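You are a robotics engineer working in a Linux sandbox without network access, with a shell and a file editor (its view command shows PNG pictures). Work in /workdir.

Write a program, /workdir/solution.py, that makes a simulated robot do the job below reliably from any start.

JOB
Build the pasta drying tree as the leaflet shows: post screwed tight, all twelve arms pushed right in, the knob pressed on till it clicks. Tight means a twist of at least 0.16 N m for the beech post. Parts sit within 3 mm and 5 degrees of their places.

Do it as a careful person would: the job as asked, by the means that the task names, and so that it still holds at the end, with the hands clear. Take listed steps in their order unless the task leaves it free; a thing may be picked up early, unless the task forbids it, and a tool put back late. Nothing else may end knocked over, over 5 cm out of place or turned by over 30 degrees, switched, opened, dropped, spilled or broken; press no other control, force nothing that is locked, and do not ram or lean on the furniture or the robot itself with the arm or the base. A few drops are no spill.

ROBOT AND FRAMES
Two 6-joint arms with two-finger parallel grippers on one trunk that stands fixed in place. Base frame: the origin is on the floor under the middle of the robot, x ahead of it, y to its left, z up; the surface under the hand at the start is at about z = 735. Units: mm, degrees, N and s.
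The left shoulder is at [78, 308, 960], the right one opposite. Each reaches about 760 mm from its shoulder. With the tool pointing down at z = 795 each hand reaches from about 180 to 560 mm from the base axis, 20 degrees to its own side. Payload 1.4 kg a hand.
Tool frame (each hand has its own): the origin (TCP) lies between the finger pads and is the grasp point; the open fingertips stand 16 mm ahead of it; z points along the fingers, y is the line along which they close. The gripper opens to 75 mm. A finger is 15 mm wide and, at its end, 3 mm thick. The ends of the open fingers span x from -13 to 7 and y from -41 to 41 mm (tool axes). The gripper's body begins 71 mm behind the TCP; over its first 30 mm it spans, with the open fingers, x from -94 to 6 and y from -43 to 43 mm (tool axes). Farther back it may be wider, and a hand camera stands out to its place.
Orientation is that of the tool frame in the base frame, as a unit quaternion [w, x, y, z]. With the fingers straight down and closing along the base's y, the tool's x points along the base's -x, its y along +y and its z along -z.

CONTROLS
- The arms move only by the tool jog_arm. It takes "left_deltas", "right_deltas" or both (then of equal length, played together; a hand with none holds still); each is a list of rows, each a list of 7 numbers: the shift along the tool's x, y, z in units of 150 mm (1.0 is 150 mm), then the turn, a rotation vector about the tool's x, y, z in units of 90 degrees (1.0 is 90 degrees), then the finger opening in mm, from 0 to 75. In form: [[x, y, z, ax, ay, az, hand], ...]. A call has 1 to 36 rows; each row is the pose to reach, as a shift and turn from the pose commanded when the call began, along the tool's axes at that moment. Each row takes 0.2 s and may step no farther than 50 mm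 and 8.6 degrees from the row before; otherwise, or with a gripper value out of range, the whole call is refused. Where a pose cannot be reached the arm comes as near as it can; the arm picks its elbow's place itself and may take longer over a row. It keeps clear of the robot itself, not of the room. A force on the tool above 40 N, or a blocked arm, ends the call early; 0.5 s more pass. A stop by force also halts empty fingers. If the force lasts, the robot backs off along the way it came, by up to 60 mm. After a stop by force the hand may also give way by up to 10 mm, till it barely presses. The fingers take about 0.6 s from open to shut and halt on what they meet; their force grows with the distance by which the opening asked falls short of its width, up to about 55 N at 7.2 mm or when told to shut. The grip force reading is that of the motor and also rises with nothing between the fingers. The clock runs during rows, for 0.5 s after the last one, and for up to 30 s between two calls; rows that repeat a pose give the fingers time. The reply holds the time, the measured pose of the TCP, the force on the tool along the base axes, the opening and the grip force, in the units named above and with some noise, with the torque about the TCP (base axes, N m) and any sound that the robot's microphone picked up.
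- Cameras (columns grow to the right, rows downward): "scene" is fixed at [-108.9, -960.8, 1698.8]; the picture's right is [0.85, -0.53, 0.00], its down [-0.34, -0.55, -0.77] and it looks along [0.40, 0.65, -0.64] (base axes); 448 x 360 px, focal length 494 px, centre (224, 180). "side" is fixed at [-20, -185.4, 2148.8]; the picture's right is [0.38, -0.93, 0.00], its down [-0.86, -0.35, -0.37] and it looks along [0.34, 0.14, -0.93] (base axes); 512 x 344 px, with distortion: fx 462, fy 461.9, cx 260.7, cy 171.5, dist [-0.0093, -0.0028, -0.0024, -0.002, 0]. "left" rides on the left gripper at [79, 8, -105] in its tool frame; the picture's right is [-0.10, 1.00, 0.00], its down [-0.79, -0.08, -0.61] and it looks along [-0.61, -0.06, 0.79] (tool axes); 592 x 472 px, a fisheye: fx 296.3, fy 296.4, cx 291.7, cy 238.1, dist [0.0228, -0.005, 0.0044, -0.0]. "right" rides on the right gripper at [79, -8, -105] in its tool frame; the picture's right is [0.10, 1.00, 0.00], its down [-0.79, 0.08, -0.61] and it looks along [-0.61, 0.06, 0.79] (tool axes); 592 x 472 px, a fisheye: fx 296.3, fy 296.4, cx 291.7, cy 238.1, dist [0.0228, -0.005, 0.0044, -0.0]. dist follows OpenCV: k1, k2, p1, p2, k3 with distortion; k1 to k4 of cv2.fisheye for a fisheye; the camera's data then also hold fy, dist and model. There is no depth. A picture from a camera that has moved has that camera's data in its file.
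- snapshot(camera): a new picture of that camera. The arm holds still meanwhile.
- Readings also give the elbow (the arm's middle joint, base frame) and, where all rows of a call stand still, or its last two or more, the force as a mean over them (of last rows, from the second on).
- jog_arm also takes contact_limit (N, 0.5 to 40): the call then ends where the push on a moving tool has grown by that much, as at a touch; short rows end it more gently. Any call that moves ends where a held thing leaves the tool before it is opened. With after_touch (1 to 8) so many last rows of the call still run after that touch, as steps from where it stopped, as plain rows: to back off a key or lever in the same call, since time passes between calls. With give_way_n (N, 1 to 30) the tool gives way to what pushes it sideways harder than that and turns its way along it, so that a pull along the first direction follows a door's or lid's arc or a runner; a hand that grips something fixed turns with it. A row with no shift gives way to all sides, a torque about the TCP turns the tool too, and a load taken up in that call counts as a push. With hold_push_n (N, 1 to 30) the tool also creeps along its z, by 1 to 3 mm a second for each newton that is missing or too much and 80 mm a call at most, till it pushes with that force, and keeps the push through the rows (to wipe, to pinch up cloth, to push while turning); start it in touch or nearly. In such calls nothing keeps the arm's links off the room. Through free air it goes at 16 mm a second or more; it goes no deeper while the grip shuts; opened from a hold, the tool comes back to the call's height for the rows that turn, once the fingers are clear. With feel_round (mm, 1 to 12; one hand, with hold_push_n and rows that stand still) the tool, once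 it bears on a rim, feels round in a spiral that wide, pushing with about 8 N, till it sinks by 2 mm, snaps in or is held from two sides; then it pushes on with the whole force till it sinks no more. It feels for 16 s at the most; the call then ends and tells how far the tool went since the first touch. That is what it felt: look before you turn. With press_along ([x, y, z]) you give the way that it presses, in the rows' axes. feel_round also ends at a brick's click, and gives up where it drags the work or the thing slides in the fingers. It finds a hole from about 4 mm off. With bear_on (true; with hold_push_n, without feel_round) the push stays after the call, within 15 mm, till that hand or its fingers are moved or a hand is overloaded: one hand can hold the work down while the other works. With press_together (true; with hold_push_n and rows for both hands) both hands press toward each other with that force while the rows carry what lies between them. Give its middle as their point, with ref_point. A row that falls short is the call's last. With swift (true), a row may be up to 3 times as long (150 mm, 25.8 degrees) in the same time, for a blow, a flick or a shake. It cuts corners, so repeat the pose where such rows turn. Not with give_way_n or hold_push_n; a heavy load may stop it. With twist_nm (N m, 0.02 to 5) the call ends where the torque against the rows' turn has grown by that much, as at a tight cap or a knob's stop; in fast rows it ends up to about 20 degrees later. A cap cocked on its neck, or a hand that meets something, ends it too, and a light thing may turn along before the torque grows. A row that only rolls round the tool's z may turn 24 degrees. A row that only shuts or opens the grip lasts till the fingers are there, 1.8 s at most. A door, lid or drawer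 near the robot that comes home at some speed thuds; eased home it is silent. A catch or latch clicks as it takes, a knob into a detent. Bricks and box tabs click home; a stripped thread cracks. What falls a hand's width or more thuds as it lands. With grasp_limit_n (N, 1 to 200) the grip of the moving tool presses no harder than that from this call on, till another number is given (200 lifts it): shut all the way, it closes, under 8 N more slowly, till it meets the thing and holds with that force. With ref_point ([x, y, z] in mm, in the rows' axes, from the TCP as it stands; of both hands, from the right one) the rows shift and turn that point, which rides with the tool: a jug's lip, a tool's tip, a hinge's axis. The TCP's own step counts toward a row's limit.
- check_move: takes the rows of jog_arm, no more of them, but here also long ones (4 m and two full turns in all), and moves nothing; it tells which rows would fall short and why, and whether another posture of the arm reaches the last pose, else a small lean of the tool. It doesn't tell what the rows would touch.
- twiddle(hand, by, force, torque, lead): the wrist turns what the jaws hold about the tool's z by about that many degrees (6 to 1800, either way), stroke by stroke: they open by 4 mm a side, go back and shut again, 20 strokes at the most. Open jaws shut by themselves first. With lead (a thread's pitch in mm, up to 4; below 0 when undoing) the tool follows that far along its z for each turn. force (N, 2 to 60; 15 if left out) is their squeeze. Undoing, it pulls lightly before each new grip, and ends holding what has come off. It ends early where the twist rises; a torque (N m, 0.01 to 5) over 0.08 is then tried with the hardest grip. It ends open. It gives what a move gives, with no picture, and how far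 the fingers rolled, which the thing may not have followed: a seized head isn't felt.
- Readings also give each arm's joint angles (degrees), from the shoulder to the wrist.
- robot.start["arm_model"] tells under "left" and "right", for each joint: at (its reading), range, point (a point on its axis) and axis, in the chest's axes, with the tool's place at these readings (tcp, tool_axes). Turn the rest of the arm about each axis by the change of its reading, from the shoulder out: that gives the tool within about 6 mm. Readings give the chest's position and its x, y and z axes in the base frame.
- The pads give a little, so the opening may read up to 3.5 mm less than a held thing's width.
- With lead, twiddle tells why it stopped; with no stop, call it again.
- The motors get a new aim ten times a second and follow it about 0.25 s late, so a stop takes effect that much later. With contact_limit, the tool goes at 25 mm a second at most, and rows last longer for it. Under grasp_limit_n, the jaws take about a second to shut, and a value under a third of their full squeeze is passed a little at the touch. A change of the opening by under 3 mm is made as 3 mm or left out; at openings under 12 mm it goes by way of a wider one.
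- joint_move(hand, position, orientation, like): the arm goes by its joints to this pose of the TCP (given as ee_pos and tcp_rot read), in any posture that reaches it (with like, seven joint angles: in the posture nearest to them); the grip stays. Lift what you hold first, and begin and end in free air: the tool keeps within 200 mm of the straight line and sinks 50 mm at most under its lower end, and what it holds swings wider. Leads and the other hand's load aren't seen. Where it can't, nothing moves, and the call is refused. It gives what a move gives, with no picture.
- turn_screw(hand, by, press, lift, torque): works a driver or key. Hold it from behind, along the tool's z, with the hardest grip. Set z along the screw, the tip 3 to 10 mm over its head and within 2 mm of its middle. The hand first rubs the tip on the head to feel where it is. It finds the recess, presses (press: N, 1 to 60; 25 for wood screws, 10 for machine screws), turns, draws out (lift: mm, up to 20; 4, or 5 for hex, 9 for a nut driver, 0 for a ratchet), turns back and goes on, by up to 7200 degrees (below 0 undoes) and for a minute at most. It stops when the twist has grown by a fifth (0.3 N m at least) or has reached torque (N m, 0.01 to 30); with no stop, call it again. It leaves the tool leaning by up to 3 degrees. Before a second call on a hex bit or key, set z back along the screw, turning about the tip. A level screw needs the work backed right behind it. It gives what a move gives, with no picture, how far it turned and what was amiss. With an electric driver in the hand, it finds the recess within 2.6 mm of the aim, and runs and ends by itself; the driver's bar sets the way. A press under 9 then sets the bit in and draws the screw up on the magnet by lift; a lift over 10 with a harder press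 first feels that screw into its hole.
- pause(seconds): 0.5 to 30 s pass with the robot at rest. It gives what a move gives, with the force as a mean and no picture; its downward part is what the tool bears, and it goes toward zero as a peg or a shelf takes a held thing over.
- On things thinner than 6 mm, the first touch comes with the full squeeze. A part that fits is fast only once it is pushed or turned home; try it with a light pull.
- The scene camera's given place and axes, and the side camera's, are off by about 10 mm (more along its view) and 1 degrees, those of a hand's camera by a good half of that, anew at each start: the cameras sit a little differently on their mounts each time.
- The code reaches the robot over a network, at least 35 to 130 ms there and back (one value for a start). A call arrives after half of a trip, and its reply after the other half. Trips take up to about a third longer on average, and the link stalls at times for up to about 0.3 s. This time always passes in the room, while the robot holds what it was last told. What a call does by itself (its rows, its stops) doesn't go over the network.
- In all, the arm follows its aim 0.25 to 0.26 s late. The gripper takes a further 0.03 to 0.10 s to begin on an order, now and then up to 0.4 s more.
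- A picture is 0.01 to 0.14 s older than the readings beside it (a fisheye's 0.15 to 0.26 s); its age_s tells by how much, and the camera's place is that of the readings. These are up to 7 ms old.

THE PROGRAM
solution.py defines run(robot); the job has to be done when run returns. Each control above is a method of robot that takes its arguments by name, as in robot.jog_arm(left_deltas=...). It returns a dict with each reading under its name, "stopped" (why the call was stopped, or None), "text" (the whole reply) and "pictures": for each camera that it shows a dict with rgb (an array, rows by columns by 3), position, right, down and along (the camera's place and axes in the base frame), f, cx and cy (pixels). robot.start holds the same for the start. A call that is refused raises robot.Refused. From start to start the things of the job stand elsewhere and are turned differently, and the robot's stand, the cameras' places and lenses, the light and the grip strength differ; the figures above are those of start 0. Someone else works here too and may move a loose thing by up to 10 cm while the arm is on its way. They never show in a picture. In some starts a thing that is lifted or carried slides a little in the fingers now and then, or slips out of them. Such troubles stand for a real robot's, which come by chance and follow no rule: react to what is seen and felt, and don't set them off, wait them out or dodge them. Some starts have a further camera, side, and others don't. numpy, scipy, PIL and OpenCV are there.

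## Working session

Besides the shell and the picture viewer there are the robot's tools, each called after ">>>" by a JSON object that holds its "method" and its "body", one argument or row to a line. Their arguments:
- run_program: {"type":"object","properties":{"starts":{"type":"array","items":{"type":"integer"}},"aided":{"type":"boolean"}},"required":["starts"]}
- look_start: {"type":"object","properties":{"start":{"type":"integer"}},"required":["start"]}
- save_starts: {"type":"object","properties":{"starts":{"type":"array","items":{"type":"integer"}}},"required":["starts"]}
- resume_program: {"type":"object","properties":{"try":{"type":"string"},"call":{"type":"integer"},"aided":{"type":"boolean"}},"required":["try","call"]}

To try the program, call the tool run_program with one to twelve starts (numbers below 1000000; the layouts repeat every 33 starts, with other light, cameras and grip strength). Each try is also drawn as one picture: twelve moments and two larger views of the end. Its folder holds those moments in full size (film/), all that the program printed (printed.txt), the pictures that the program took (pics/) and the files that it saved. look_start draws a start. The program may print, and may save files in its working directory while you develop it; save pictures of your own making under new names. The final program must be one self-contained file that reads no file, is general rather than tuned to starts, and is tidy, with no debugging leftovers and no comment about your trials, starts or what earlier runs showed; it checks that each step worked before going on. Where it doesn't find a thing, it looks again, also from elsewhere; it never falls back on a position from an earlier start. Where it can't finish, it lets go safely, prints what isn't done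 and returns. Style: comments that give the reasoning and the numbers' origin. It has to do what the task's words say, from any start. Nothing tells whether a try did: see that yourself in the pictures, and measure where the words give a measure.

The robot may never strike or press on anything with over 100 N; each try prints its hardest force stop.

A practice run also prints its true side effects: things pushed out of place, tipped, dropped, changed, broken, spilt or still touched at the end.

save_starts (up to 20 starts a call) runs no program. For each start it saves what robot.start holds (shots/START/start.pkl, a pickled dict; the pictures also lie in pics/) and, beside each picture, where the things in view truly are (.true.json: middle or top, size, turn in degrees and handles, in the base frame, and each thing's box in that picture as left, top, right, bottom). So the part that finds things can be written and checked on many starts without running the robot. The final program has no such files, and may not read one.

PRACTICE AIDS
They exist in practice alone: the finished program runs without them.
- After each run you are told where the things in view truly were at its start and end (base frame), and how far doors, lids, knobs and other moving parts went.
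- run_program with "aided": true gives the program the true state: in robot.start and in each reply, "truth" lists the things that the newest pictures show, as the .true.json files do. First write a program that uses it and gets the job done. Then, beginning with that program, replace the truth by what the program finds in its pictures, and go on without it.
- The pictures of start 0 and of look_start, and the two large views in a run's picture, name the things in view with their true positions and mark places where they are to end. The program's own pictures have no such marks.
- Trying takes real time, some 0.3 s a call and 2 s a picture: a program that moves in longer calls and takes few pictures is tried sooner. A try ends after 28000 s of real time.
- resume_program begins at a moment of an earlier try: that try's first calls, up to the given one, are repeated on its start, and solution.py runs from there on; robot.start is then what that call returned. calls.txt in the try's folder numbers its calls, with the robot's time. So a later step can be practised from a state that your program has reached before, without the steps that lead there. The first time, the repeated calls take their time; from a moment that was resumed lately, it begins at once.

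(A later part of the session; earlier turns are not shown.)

```bash
cd /workdir && wc -l src/*.py && cat src/p1_base.py src/p3_motion.py
```

```text
    23 src/dev_head.py
    36 src/dev_tail.py
   204 src/p1_base.py
   660 src/p2_vision.py
   303 src/p3_motion.py
   186 src/p4_job.py
   423 src/p5_post.py
   228 src/p6_arms.py
  2063 total
"""Builds the pasta drying tree: post onto the foot, twelve arms level by level, then the knob.

The arms' readings are off by several degrees, so everything is measured with the hand cameras.
One Kalman filter holds the errors of both arms and the poses of the parts; each picture updates
it through the outlines of the parts' known shapes. Moves are planned in true space and turned
into the readings that get there. Units: mm, degrees, N.
"""
from collections import namedtuple

import cv2
import numpy as np
from scipy.spatial.transform import Rotation

# Sizes of the kit, as the hand cameras measure them.
TABLE = 735.0                                   # height of the table top (task text)
FOOT_R, FOOT_RIM, FOOT_H = 75.0, 20.0, 24.0     # its top rises a little from the rim inwards
STUD_R, STUD_H = 4.0, 11.0
POST_R, POST_H, SPIGOT_R, SPIGOT_H = 22.0, 240.0, 5.0, 10.0
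HOLE_Z = 100.0 + 24.0 * np.arange(6)            # six levels of two opposite holes ...
HOLE_TURN = 30.0                                # ... each turned this much from the one below
HOLE_DEPTH = 18.0
THREAD_PITCH = 3.0
DOWEL_R, DOWEL_L = 6.0, 150.0
RACK_PITCH, RACK_H = 38.0, 22.0                 # the arms lie half sunk in their racks
BALL_R, BALL_Z, COLLAR_R, COLLAR_H = 16.0, 29.0, 15.0, 12.0
BEVEL = 1.5                                     # all rims are chamfered

X, Y, Z = np.eye(3)
RAD = np.pi / 180


class Mishap(Exception):
    """A step did not work; the message says how."""


# ---------------------------------------------------------------- geometry

def norm(v):
    return np.linalg.norm(v, axis=-1)


def unit(v):
    v = np.asarray(v, float)
    return v / (norm(v)[..., None] + 1e-12)


def dot(a, b):
    return (a * b).sum(-1)


def wrap(angle, period=360.0):
    return (angle + period / 2) % period - period / 2


def ramp(value, zero, one):
    return np.clip((value - zero) / (one - zero), 0, 1)


def heading(angle):
    """Level unit vector(s) at this azimuth."""
    a = np.asarray(angle) * RAD
    return np.stack([np.cos(a), np.sin(a), 0 * a], -1)


def azimuth(v):
    return np.arctan2(v[..., 1], v[..., 0]) / RAD


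def between(a, b):
    return np.arccos(np.clip(dot(unit(a), unit(b)), -1, 1)) / RAD


def spin(axis, angle):
    """Rotation matrices about coordinate axis 0, 1 or 2."""
    a = np.asarray(angle, float) * RAD
    i, j = (axis + 1) % 3, (axis + 2) % 3
    R = np.zeros(a.shape + (3, 3))
    R[..., axis, axis] = 1
    R[..., i, i] = R[..., j, j] = np.cos(a)
    R[..., j, i], R[..., i, j] = np.sin(a), -np.sin(a)
    return R


def rot(vector):
    return cv2.Rodrigues(np.asarray(vector, float) * RAD)[0]


def rotvec(R):
    return Rotation.from_matrix(R).as_rotvec() / RAD


def frame(R=np.eye(3), p=(0, 0, 0)):
    R, p = np.asarray(R, float), np.asarray(p, float)
    T = np.zeros(np.broadcast_shapes(R.shape[:-2], p.shape[:-1]) + (4, 4))
    T[..., :3, :3], T[..., :3, 3], T[..., 3, 3] = R, p, 1
    return T


def along(z, p=(0, 0, 0), x=Z):
    """Frame at p with this z axis, its x axis as near to x as can be."""
    z = unit(z)
    y = np.cross(z, x)
    y = unit(y if norm(y) > 1e-3 else np.cross(z, np.roll(x, 1)))
    return frame(np.column_stack([np.cross(y, z), y, z]), p)


def place(T):
    return T[..., :3, 3]


def inv(T):
    return np.linalg.inv(T)


def carry(T, points):
    return np.asarray(points) @ np.swapaxes(T[..., :3, :3], -1, -2) + (
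        place(T) if T.ndim == 2 else place(T)[..., None, :])


def shifted(T, by):
    return frame(T[..., :3, :3], place(T) + by)


def nudged(T, twist):
    """T shifted by twist[:3] and turned about its own origin by twist[3:]."""
    return frame(rot(twist[3:6]) @ T[:3, :3], place(T) + twist[:3])


def swung(T, centre, vector):
    """T turned about a point."""
    return frame(rot(vector), centre) @ shifted(T, -np.asarray(centre))


def gap(A, B):
    """The twist that nudges A to B."""
    return np.r_[place(B) - place(A), rotvec(B[:3, :3] @ A[:3, :3].T)]


def to_segment(points, a, b):
    t = np.clip((points - a) @ (b - a) / (dot(b - a, b - a) + 1e-9), 0, 1)
    return norm(points - a - t[..., None] * (b - a))


# ---------------------------------------------------------------- arm model

# Link sizes and joint ranges from robot.start["arm_model"]; the two arms are mirror images.
SHOULDER = np.array([60.0, 300.0, 960.0])       # on the first (upright) axis, level with the second
SHOULDER_OUT, UPPER_ARM, WRIST_LINK = 20.0, 264.0, 74.0
FOREARM = np.array([245.0, 0.0, 60.0])
WRIST = np.array([-44.0, 0.0, -166.3])          # where the last two axes cross, in the tool frame
LOWEST = np.array([-148.0, -88, 2, -88, 2, -118])
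HIGHEST = np.array([173.0, 118, 175, 88, 178, 118])
TOOL_DOWN = np.diag([-1.0, 1, -1])


def chain(side, q):
    """Tool pose, a point on each joint axis and the axes; side is +1 (left) or -1 (right)."""
    q = np.asarray(q, float)
    yaw = spin(2, -side * q[..., 0])
    upper, fore, link = (yaw @ spin(1, a) for a in
                         (q[..., 1], q[..., 1] + q[..., 2] - 90, q[..., 1:4].sum(-1) - 180))
    hand = link @ spin(0, side * (q[..., 4] - 90))
    R = hand @ spin(2, side * q[..., 5]) @ TOOL_DOWN
    base = SHOULDER * [1, side, 1] + 0 * yaw[..., 0]
    shoulder = base + SHOULDER_OUT * yaw[..., 0]
    elbow = shoulder + UPPER_ARM * upper[..., 2]
    knuckle = elbow + fore @ FOREARM
    wrist = knuckle - WRIST_LINK * link[..., 2]
    points = np.stack([base, shoulder, elbow, knuckle, wrist, wrist], -2)
    axes = np.stack([-side * yaw[..., 2]] + 3 * [yaw[..., 1]]
                    + [side * link[..., 0], side * hand[..., 2]], -2)
    return frame(R, wrist - R @ WRIST), points, axes


def joints_for(side, T):
    """Inverse of chain. Out of reach, the elbow angle comes out far beyond its range."""
    wrist = place(T) + T[..., :3, :3] @ WRIST - SHOULDER * [1, side, 1]
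    yaw = azimuth(wrist)
    M = spin(2, -yaw) @ T[..., :3, :3] @ TOOL_DOWN
    pitch = np.arctan2(M[..., 0, 2], M[..., 2, 2])
    out = norm(wrist[..., :2]) - SHOULDER_OUT + WRIST_LINK * np.sin(pitch)
    up = wrist[..., 2] + WRIST_LINK * np.cos(pitch)
    fore = norm(FOREARM)
    cosine = (out ** 2 + up ** 2 - UPPER_ARM ** 2 - fore ** 2) / (2 * UPPER_ARM * fore)
    bend = np.arccos(np.clip(cosine, -1, 1))
    lean = np.arctan2(out, up) - np.arctan2(fore * np.sin(bend), UPPER_ARM + fore * np.cos(bend))
    j2, j3 = lean / RAD, (bend + np.arctan2(FOREARM[2], FOREARM[0])) / RAD
    return np.stack([-side * yaw, j2, np.where(cosine > 1, -90, j3), wrap(pitch / RAD + 180 - j2 - j3),
                     90 - side * np.arcsin(np.clip(M[..., 1, 2], -1, 1)) / RAD,
                     side * np.arctan2(M[..., 1, 0], M[..., 1, 1]) / RAD], -1)


def leeway(q):
    """Degrees left to the nearest joint stop. The elbow is straight at 14, so it counts from 20."""
    return np.minimum(np.minimum(q - LOWEST, HIGHEST - q).min(-1), q[..., 2] - 20)


def weight_torques(tool, points, axes, load=0.0):
    """Gravity's torque (N m) at the joints, from rough link masses and a load in kg."""
    masses = [(1.3, points[1:3].mean(0), 2), (1.0, points[2:4].mean(0), 3),
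              (0.45, 0.3 * points[3] + 0.7 * points[4], 4), (0.4, points[5], 5),
              (0.7, carry(tool, [-35, 0, -85]), 6), (load, place(tool), 5)]
    return sum(dot(axes, np.cross(at - points, -9.81e-3 * kg * Z)) * (np.arange(6) < carried_by)
               for kg, at, carried_by in masses)


# ---------------------------------------------------------------- moving

# The hand as balls (x, y, z, radius) in the tool frame: a finger from its inner face, then the rest.
FINGER_BALLS = np.array([[2, 2, 13, 4], [-7, 2, 13, 4], [0, 3, 1, 5], [-15, 3, 0, 5], [0, 5, -15, 6],
                         [-15, 5, -15, 6], [-30, 5, -17, 6], [-4, 9, -35, 10], [-25, 9, -35, 10],
                         [-46, 8, -36, 9], [-8, 13, -56, 14], [-37, 13, -56, 14], [-64, 11, -58, 12]])
BODY_BALLS = np.array([[x, y, -92, 22] for x in (-15, -44, -73) for y in (-23, 23)]
                      + [[-88, y, -77, 8] for y in (-35, 0, 35)]
                      + [[-44, 0, -128, 44], [-44, 0, -166, 48], [79, 0, -105, 20], [52, 0, -118, 14],
                         [22, 0, -130, 16]])
SIGHT_BALLS = np.array([[55, 0, -50, 3], [35, 0, 0, 3]])  # the camera's view of what lies before the fingers
# Where check_move finds the robot itself: the slab that carries the arms, and round each upper arm.
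SLAB, UPPER_ARM_R = np.array([178.0, 443, 867]), 58.0
CLUTTER_H = 13.0                                # the post's holder, the only low thing not tracked
LEAFLET_H = 290.0
TRAVEL, BRISK, STEADY, GENTLE = 70.0, 40.0, 20.0, 6.0   # mm a row of 0.2 s; a degree counts as 5 mm
# From the lag behind the told pose: degrees that each joint gives per N m, and that friction holds it back.
GIVE = np.array([0.17, 0.15, 0.33, 3.0, 3.6, 5.7])
STICTION = np.array([0.04, 0.15, 0.1, 0.2, 0.3, 0.3])


def pointing(azimuth_, pitch, roll=0.0):
    """Tool axes for fingers that point down, raised by pitch towards this azimuth."""
    return spin(2, azimuth_) @ spin(1, -np.asarray(pitch)) @ TOOL_DOWN @ spin(2, roll)


def backed(T, by):
    return T @ frame(p=-np.multiply.outer(by, Z))


def combinations(*values):
    return [v.ravel() for v in np.meshgrid(*values, indexing="ij")]


def cell_of(points):
    index = np.rint((points[..., :2] - GRID[0, 0, :2]) / CELL).astype(int)
    return tuple(np.moveaxis(np.clip(index, 0, np.array(GRID.shape[:2]) - 1), -1, 0))


def distance_to(cells):
    return CELL * cv2.distanceTransform(np.uint8(~cells), cv2.DIST_L2, 5)


def paced(path, pace):
    """Rows along a dense joint path, each of at most pace, easing in and out."""
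    tools = chain(1, path)[0]
    steps = np.maximum(norm(np.diff(place(tools), axis=0)), 5 * np.maximum(
        norm(rotvec(tools[1:, :3, :3] @ np.swapaxes(tools[:-1, :3, :3], 1, 2))),
        1.2 * abs(np.diff(path, axis=0)).max(1)))
    run = np.r_[0, np.cumsum(steps + 1e-6)]
    count = int(np.ceil(run[-1] / pace + (1.4 if pace > GENTLE else 0)))
    sizes = np.minimum(np.minimum(np.arange(1, count + 1) * 0.55, np.arange(count, 0, -1) * 0.45), 1)
    at = run[-1] * (np.cumsum(sizes) / sizes.sum() if pace > GENTLE else np.arange(1, count + 1) / count)
    return np.column_stack([np.interp(at, run, joint) for joint in path.T])


def through(stations, count=16):
    return np.vstack([np.linspace(a, b, count) for a, b in zip(stations, stations[1:])])


def pushing(arm, path, force):
    """The joint path told so far beyond itself that the tool, held to it, exerts this force."""
    tool, points, axes = chain(arm.side, path)
    return path + GIVE * dot(axes, np.cross(place(tool)[..., None, :] - points,
                                            np.asarray(force)[..., None, :])) / 1000


class Rig(Tracker):
    """The robot's two arms among the things: moves in true space, and pictures."""

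    def __init__(self, robot):
        super().__init__()
        self.robot = robot
        self.clutter = self.leaflet = np.full(GRID.shape[:2], 1e3)     # distances seen from above
        self.variety = 0.0                      # grows after mishaps, so that plans do not repeat
        self.note(robot.start)
        for arm in self.arms:
            arm.told = arm.read

    def other(self, arm):
        return self.arms[arm is self.arms[0]]

    def held(self, arm):
        return [t for t in self.things if t.holder is arm]

    def note(self, reply):
        for arm in self.arms:
            if arm.name + "_ee_pos" in reply:
                w, x, y, z = reply[arm.name + "_tcp_rot"]
                arm.heed(frame(Rotation.from_quat([x, y, z, w]).as_matrix(), reply[arm.name + "_ee_pos"]))
                arm.width = reply[arm.name + "_gripper_width"]
                arm.force, arm.torque = (np.array(reply[arm.name + k]) for k in ("_force", "_wrist_torque"))
        return reply

    # ---- room

    def hand_balls(self, arm, width=None, load=True):
        """Balls in the tool frame that cover the hand and what it holds."""
        finger = FINGER_BALLS + [0, (max(arm.grip, arm.width) if width is None else width) / 2, 0, 0]
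        hand = [finger, finger * [1, -1, 1, 1], BODY_BALLS]
        for thing in self.held(arm) if load else []:
            for _, a, b, r in thing.solids_at(thing.pose):
                run = np.linspace(a, b, 2 + int(norm(b - a) / 15))
                inset = np.clip(np.minimum(norm(run - a), norm(run - b)), 0.7 * r, r) if norm(b - a) else r
                hand.append(np.c_[run, inset * np.ones(len(run))])
        return np.vstack(hand)

    @staticmethod
    def true_balls(arm, q, hand, rough=False):
        """Centres and radii of the hand's balls and of some along the forearm, for each joint pose."""
        tool, points, _ = chain(arm.side, q + (arm.error[OFFSET] if rough else arm.bend(q.mean(0))))
        links = [points[:, 3] + t * (points[:, k] - points[:, 3]) for k, t in ((4, 0.5), (2, 0), (2, 0.25), (2, 0.5))]
        centres = np.concatenate([carry(tool, hand[:, :3]), np.stack(links, 1)], 1)
        return carry(arm.base(), centres), np.r_[hand[:, 3], 48, 48, 40, 40]

    @staticmethod
    def own_room(arm, q, hand):
        """The hand's distance to the robot itself, by the readings, as the robot judges it."""
        tool, points, _ = chain(arm.side, q)
        hand = np.vstack([hand, SIGHT_BALLS])
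        centres = carry(tool, hand[:, :3])
        outside = np.concatenate([centres[..., :1], abs(centres[..., 1:2]), centres[..., 2:]], -1) - SLAB
        slab = norm(np.maximum(outside, 0)) + np.minimum(outside.max(-1), 0)
        way, off = unit(points[:, 2:3] - points[:, 1:2]), centres - points[:, 1:2]
        link = norm(off - np.clip(dot(off, way), -90, UPPER_ARM)[..., None] * way) - UPPER_ARM_R
        return (np.minimum(slab, link) - hand[:, 3]).min(1)

    def clearance(self, arm, q, without=(), width=None, load=True, partner=None, rough=False):
        """For each joint pose, the least distance to the table, the things and the robot.

        The other arm counts at the joint poses given as partner, else where it is.
        """
        hand, other = self.hand_balls(arm, width, load), self.other(arm)
        centres, radii = self.true_balls(arm, q, hand, rough)
        height, cells = centres[..., 2] - TABLE, cell_of(centres)
        room = np.minimum.reduce([height, np.maximum(self.clutter[cells], height - CLUTTER_H),
                                  np.maximum(self.leaflet[cells], height - LEAFLET_H)])
        low, high = centres.min((0, 1)) - 110, centres.max((0, 1)) + 110
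        for _, a, b, r in self.solids(list(without) + self.held(arm), frames=True):
            if (np.maximum(a, b) + r < low).any() or (np.minimum(a, b) - r > high).any():
                continue
            length, off = norm(b - a), centres - a
            if length:
                run = off @ unit(b - a)
                side = np.sqrt(np.maximum(np.einsum("...i,...i", off, off) - run ** 2, 0)) - r
                end = abs(run - length / 2) - length / 2
                room = np.minimum(room, np.where(np.minimum(side, end) > 0, np.hypot(side, end), np.maximum(side, end)))
            else:
                room = np.minimum(room, norm(off) - r)
        for theirs in [other.told] if partner is None else partner:
            middles, sizes = self.true_balls(other, theirs[None], self.hand_balls(other, load=False))
            for middle, r in zip(middles[0, ::2], sizes[::2]):
                room = np.minimum(room, norm(centres - middle) - r - 12)
        return np.minimum((room - radii).min(1), self.own_room(arm, q, hand))

    def ease(self, arm, tools, without, width, backs=(0,)):
        """How comfortably an empty hand takes these poses, also backed off; -inf where it cannot."""
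        q = np.array([arm.rough_reading_for(backed(tools, by)) for by in backs])
        slack = leeway(q).min(0)
        score, good = np.full(slack.shape, -np.inf), slack > 4
        if good.any():
            room = np.min([self.clearance(arm, at[good], without, width, False, (), True) for at in q], 0)
            score[good] = np.where(room > -1, np.minimum(slack[good], 20) + 4 * np.minimum(room, 6), -np.inf)
        return score + self.variety * self.random.normal(size=score.shape)

    def route(self, arm, goal, start=None, without=()):
        """A clear joint path: straight if it can be, else by the nearest of many random stations."""
        start = arm.told if start is None else start
        ends = self.clearance(arm, np.array([start, goal]), without)
        spread = np.array([18, 16, 18, 25, 20, 25])
        tries = [[start, goal]]
        for size in np.linspace(0.3, 2, 120):
            count = 1 + (len(tries) % 2)
            lean = size * (spread * self.random.normal(size=(count, 6)) - [4, 12, 8, 0, 0, 0])
            stations = np.linspace(start, goal, count + 2)[1:-1] + lean
            tries.append([start, *np.clip(stations, LOWEST + [4, 4, 22, 4, 10, 4], HIGHEST - 10), goal])
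        best = (-np.inf, None)
        for stations in tries:
            path = through(stations, 40 // (len(stations) - 1))
            # 20 mm is asked on the way, for cut corners and lag; near the ends only what they have.
            t = np.linspace(0, 1, len(path))
            wanted = np.minimum(20, np.minimum(ends[0] - 2 + 60 * t, ends[1] - 2 + 60 * (1 - t)))
            spare = (self.clearance(arm, path, without) - wanted).min()
            if spare >= 0:
                return path
            best = max(best, (spare, path), key=lambda found: found[0])
        dbg("route short by", best[0], ends)  #D
        if best[0] < -12:
            raise Mishap(f"no clear way for the {arm.name} arm")
        return best[1]

    def arc(self, arm, begin, centre, angle, shift=(0, 0, 0)):
        """The joint path of the true tool from a pose round an upright axis."""
        return np.array([arm.reading_for(shifted(swung(begin, centre, t * angle * Z), t * np.asarray(shift)))
                         for t in np.linspace(0, 1, 2 + int(abs(angle) / 5))])

    def line(self, arm, goal, start=None, relative=False):
        """The joint path of a straight move of the true tool.

        With relative, the way from the measured pose is added to the told one, so that whatever
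        friction and load hold the arm back by stays allowed for.
        """
        first = arm.q if relative else arm.told if start is None else start
        begin = arm.tool(first)
        twist = gap(begin, goal)
        count = 2 + int(max(norm(twist[:3]) / 25, norm(twist[3:]) / 10))
        path = np.array([arm.reading_for(nudged(begin, t * twist)) for t in np.linspace(0, 1, count)])
        return path + (arm.told - arm.q if relative else 0)

    # ---- calls

    def play(self, moves, **options):
        """Runs rows of joint readings with their openings, {arm: [(q, grip), ...]}; False if cut short."""
        moves = {arm: rows for arm, rows in moves.items() if rows}
        length, done = max(map(len, moves.values()), default=0), 0
        moves = {arm: rows + rows[-1:] * (length - len(rows)) for arm, rows in moves.items()}
        while done < length:
            deltas, count, swift = {}, min(36, length - done), False
            for arm, rows in moves.items():
                tools = chain(arm.side, [arm.told] + [q for q, _ in rows[done:done + count]])[0]
                local = inv(tools[0]) @ tools[1:]
                turns, steps = rotvec(local[:, :3, :3]), inv(tools[:-1]) @ tools[1:]
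                count = min(count, 1 + np.argmax(np.r_[norm(turns)[:-1] > 150, True]))
                swift |= norm(place(steps)).max() > 49 or norm(rotvec(steps[:, :3, :3])).max() > 8.4
                deltas[arm] = np.c_[place(local) / 150, turns / 90, [g for _, g in rows[done:done + len(local)]]]
            reply = self.note(self.robot.jog_arm(
                **{arm.name + "_deltas": rows[:count].tolist() for arm, rows in deltas.items()},
                **options, **({"swift": True} if swift else {})))
            done += count
            short = [key for key in reply if "out of reach" in key or "as far as" in key]
            for arm, rows in moves.items():
                arm.told, arm.grip = rows[done - 1]
                if reply["stopped"] or short or "hold_push_n" in options:
                    arm.told = arm.read
            dbg_play(self, moves, reply, count, options)  #D
            self.reply = reply
            for arm in self.arms:
                if self.held(arm) and arm.width < 0.6 * self.held(arm)[0].width:
                    raise Mishap(f"the {self.held(arm)[0].name} slipped out of the {arm.name} hand")
            if reply["stopped"] or short:
                return False
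        return True

    @staticmethod
    def rows(arm, path, pace, grip=None):
        return [(q, arm.grip if grip is None else grip) for q in paced(path, pace)]

    def still(self, arm, count=1, grip=None):
        return [(arm.told, arm.grip if grip is None else grip)] * count

    def travel(self, goals, grip=None, without=()):
        """Takes arms to joint readings by clear ways, empty hands with this opening."""
        for _ in range(3):
            moves = {arm: self.rows(arm, self.route(arm, q, without=without), TRAVEL, None if self.held(arm) else grip)
                     for arm, q in goals.items()}
            if self.play({arm: rows + rows[-1:] for arm, rows in moves.items()}):
                return
        raise Mishap("an arm was stopped on its way")

    def glide(self, goals, pace=STEADY, relative=False, grip=None, **options):
        """Straight moves to true tool poses."""
        moves = {arm: self.rows(arm, self.line(arm, T, relative=relative), pace, grip)
                 for arm, T in goals.items()}
        return self.play({arm: rows + rows[-1:] for arm, rows in moves.items()}, **options)

    def settle(self, goals, within=0.7):
        """Small moves till the measured poses are the wanted ones, whatever friction holds back."""
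        for _ in range(3):
            off = {arm: gap(arm.tool(), T) for arm, T in goals.items()}
            late = {arm: T for arm, T in goals.items() if norm(off[arm] * [1, 1, 1, 1.5, 1.5, 1.5]) > within}
            if not late or not self.glide(late, GENTLE, relative=True):
                break

    def squeeze(self, openings, **options):
        """Opens or shuts the fingers; such a row lasts till they are there."""
        self.play({arm: self.still(arm, 2, grip) for arm, grip in openings.items()}, **options)

    def picture(self, arm):
        view = View(arm, self.robot.snapshot(camera=arm.name)["pictures"][arm.name])
        self.drift(arm, view.q)
        return view

    def look(self, arm, *things):
        """A picture, and how well each of these things fits it."""
        view = self.picture(arm)
        return view, [self.see(view, thing) for thing in things]

    def viewpoint(self, arm, target, back, unlike=(), partner=None):
        """Joint readings that point the hand at a target from a free side, across these azimuths."""
        turn, pitch, roll = combinations(np.arange(-180, 180, 15), (25, 40, 55, 70), (0, -40, 40, -80, 80))
        tools = backed(frame(pointing(turn, pitch, roll), target), back)
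        q = arm.rough_reading_for(tools)
        cost = (norm(q - arm.told) / 12 + abs(roll) / 8 + abs(pitch - 50) / 3 + 2 * np.maximum(0, 15 - leeway(q))
                + sum(weight * np.cos((turn - angle) * RAD) ** 6 for angle, weight in unlike))
        good = np.flatnonzero(leeway(q) > 5)
        room = self.clearance(arm, q[good], width=75, partner=partner) if len(good) else np.zeros(1)
        if room.max() < 12:
            raise Mishap(f"no place for the {arm.name} camera")
        best = good[np.argmin(cost[good] + np.where(room > 12, np.maximum(0, 35 - room), np.inf))]
        dbg("viewpoint", turn[best], pitch[best], roll[best], cost[best], unlike)  #D
        return arm.reading_for(tools[best])
```

```bash
cd /workdir && cat src/p4_job.py
```

```text
# ---------------------------------------------------------------- handling

# Joint readings from which the two cameras see the whole table from some 40 cm up. The wrist
# turns both ways between them, so that its errors can be told from the other joints'.
SURVEY = np.array([[-5, -5, 92, 86, 90, 0], [5, 12, 78, 72, 95, 75],
                   [30, 5, 85, 70, 90, 0], [-5, 10, 80, 78, 85, -80]], float)
HOVER = 60.0                                    # how far short of a grasp the hand stops to look
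SPARE = 18.0                                    # how much wider than a thing the fingers open
AROUND = np.arange(0, 360, 15)


def knob_grasps(turns, pitches):
    """By the ball; at pitch 0 from straight above a standing knob."""
    turn, pitch = combinations(turns, pitches)
    return backed(frame(pointing(turn, pitch), BALL_Z * Z), 4)


def rod_grasps(turns, heights, leans, backs=(4,), flips=(0,)):
    """From the side of the post or a dowel, leaning towards its origin; at turn 0 along its x."""
    turn, height, lean, back, flip = combinations(turns, heights, leans, backs, flips)
    return backed(frame(pointing(turn, 90 - lean, flip), height[:, None] * Z), back)


def flat(shift, turn):
    """The spread of a thing that rests at a known height."""
    return np.array([shift, shift, 0.4, 0.1, 0.1, turn])


class Handler(Rig):
    """Picks things up and puts them down."""

    passing = None                              # a thing that is only being taken elsewhere

    def scene(self, *first):
        """The things worth fitting to a picture, these ones first."""
        return list(first) + [t for t in self.things
                              if t.solids and t.pose is not None and not t.holder and t not in first]

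    def check(self, arm, thing, complaint):
        """Looks at a thing and its surroundings; it has to be where it is thought to be."""
        if (self.look(arm, *self.scene(thing))[1][0] or 0) < 0.5:
            raise Mishap(f"the {thing.name} {complaint}")

    def free_table(self, without):
        """For each cell, the distance to anything on the table but these things."""
        return np.minimum(self.clutter, distance_to(covered(self.solids(without, frames=True), 0)))

    def rest(self, *arms):
        """Takes hands to their own sides, clear of the tree and the racks."""
        self.travel({arm: SURVEY[0] for arm in arms if norm(arm.told - SURVEY[0]) > 1})

    def take(self, picks):
        """Grips things, {arm: (thing, grasp in its frame)}, after a last look at each from close by."""
        self.rest(*(arm for arm in self.arms if arm not in picks and not self.held(arm)))
        goals = {arm: arm.reading_for(backed(thing.pose @ grasp, HOVER)) for arm, (thing, grasp) in picks.items()}
        self.travel(goals, min(75, max(thing.width for thing, _ in picks.values()) + SPARE))
        moves = {}
        for arm, (thing, grasp) in picks.items():
            self.loosen(thing, thing.freedom * [1, 1, 1, 0.5, 0.5, 0.5])
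            self.check(arm, thing, "is not where it was")
            halfway = self.line(arm, backed(thing.pose @ grasp, HOVER / 2))
            rows = self.rows(arm, np.vstack([halfway, self.line(arm, thing.pose @ grasp, halfway[-1])]), STEADY)
            moves[arm] = rows + rows[-1:]
        if not self.play(moves):
            raise Mishap("a hand met something on its way to a grasp")
        self.settle({arm: thing.pose @ grasp for arm, (thing, grasp) in picks.items()}, 2.5)
        self.squeeze({arm: 0 for arm in picks}, grasp_limit_n=200)
        missed = [arm for arm, (thing, _) in picks.items() if abs(arm.width + 1 - thing.width) > 3]
        for arm, (thing, grasp) in picks.items():
            if arm not in missed:
                # The flat pads bring what they close on into their middle plane, the tool's y = 0.
                pose, height = inv(arm.tool()) @ thing.pose, grasp[2, 3]
                axis = unit(pose[:3, 2] * [1, 0, 1])
                pose = along(axis, carry(pose, height * Z) * [1, 0, 1] - height * axis, pose[:3, 0])
                self.put(thing, arm.tool() @ pose, 0.3 * np.ones(6), arm)
                self.loosen(thing, [1, 0, 1, 0, 0.7, 0], arm.tool()[:3, :3])
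                arm.load = thing.weight
        if missed:
            raise Mishap(f"the {missed[0].name} hand missed the {picks[missed[0]][0].name}")

    def lift(self, arms, by=45):
        """Lifts what the hands hold straight up, and sees how it sits in the fingers."""
        self.glide({arm: shifted(arm.tool(), by * Z) for arm in arms}, STEADY, relative=True)
        for arm in arms:
            self.see_held(self.picture(arm))

    def see_held(self, view):
        """Fits what a hand holds. It can slide between the pads, so a poor fit is tried more widely."""
        thing, = self.held(view.arm)
        for slide in (0, 5, 12):
            self.loosen(thing, [slide, 0, slide, 0, slide, 0], view.arm.tool()[:3, :3])
            fit = self.see(view, thing, 0.6)
            if fit is None or fit >= 0.6:
                break

    def let_go(self, arm, spread, pose=None):
        """From now on the held thing stands by itself; the fingers have yet to open."""
        thing, = self.held(arm)
        self.put(thing, thing.world() if pose is None else pose, spread)
        arm.load = 0.0

    def withdraw(self, *arms):
        """Opens the fingers and backs them off."""
        moves = {}
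        for arm in arms:
            opening = min(75, arm.width + SPARE) if arm.grip == 0 else arm.grip
            moves[arm] = ([(arm.read, arm.grip)] + [(arm.read, opening)] * 3
                          + self.rows(arm, self.line(arm, backed(arm.tool(), HOVER), arm.read), BRISK, opening))
            moves[arm] += moves[arm][-1:]
        self.play(moves)

    def plan(self, thing, grasps, targets, costs):
        """The arm, grasp and target with which a thing is best moved; None if there are none."""
        best, opening = (-np.inf, None), thing.width + SPARE
        for arm in self.arms:
            if self.held(arm):
                continue
            picking = self.ease(arm, thing.pose @ grasps, [thing], opening, (0, HOVER))
            picking -= 0.4 * thing.weight * abs(grasps[:, 2, 3] - thing.solids[0].b[2] / 2)
            order = [i for i in np.argsort(-picking)[:150] if picking[i] > -np.inf]
            tools = targets @ grasps[order][:, None]
            hope = picking[order][:, None] - costs + np.minimum(leeway(arm.rough_reading_for(tools)), 20)
            for i, j in [np.unravel_index(np.argsort(-hope, None)[:700], hope.shape)] if order else []:
                score = picking[order][i] - costs[j] + self.ease(arm, tools[i, j], [thing], opening, (0, HOVER))
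                k = score.argmax()
                if score[k] > best[0]:
                    best = score[k], (arm, grasps[order[i[k]]], targets[j[k]])
        dbg("plan", thing.name, best[0], best[1] and (best[1][0].name, place(best[1][2]), (thing.pose @ best[1][1])[:3, 2], (best[1][2] @ best[1][1])[:3, 2]))  #D
        return best[1]

    def put_down(self, arm, target):
        thing, = self.held(arm)
        self.travel({arm: arm.reading_for(shifted(target @ inv(thing.pose), 35 * Z))})
        self.glide({arm: shifted(target @ inv(thing.pose), -0.5 * Z)}, 10, relative=True)
        self.let_go(arm, [4, 4, 1, 1, 1, 4], target)
        self.withdraw(arm)

    def move(self, thing, arm, grasp, target):
        """Picks a thing up and puts it down on the table again."""
        self.passing = thing
        self.take({arm: (thing, grasp)})
        self.lift([arm])
        self.put_down(arm, target)
        self.passing = None
        self.check(arm, thing, "did not stay as it was put down")

    def places(self, thing, lying):
        """Poses on free table, lying (with x down) or standing, and what their nearness to things costs."""
        length, radius = thing.solids[-1].b[2] * lying, thing.width / 2
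        x, y, turn = combinations(np.arange(240, 580, 30), np.arange(-480, 490, 30), np.arange(0, 360, 30))
        middles = np.c_[x, y, 0 * x + TABLE + lying * (radius - 0.5)]
        under = middles + np.linspace(-0.5, 0.5, 9)[:, None, None] * length * heading(turn)
        free = self.free_table([thing])[cell_of(under)].min(0) - radius
        poses = frame(spin(2, turn) @ along(X if lying else Z, x=-Z)[:3, :3], under[0])
        cost = np.maximum(0, 45 - free) + norm(middles - place(thing.world())) / 30
        return poses[free > 15], cost[free > 15]

    def lay_down(self, thing, grasps, next_grasps, takers):
        """Lays a round thing in the open, where one of these arms finds one of the next grasps easy."""
        targets, cost = self.places(thing, True)
        order = np.argsort(cost)[:1200]
        targets, cost = targets[order], cost[order]
        cost -= np.max([self.ease(arm, targets @ grasp, [thing], thing.width + SPARE, (0, HOVER))
                        for arm in takers for grasp in next_grasps], 0)
        order = np.argsort(cost)[:300:3]
        roll = inv(along(thing.pose[:3, 2], place(thing.pose), -Z)) @ thing.pose
        plan = self.plan(thing, grasps, targets[order] @ roll, cost[order])
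        if plan is None:
            raise Mishap(f"no way to move the {thing.name}")
        self.move(thing, *plan)

    def put_away(self, arm):
        """Puts what a hand holds on the table, standing or lying as it now is."""
        thing, = self.held(arm)
        now = thing.world()
        lying = now[2, 2] < 0.7
        targets, cost = self.places(thing, lying)
        order = np.argsort(cost)[:600]
        targets = targets[order] @ (inv(along(now[:3, 2], place(now), -Z)) @ now if lying else frame())
        for above in (0, 4, 8, 16):             # the fingers may reach below a thin thing
            score = self.ease(arm, shifted(targets, above * Z) @ inv(thing.pose), [thing], thing.width + SPARE)
            if score.max() > -np.inf:
                return self.put_down(arm, shifted(targets[np.argmax(score - cost[order])], above * Z))
        raise Mishap(f"no place to put the {thing.name} down")
```

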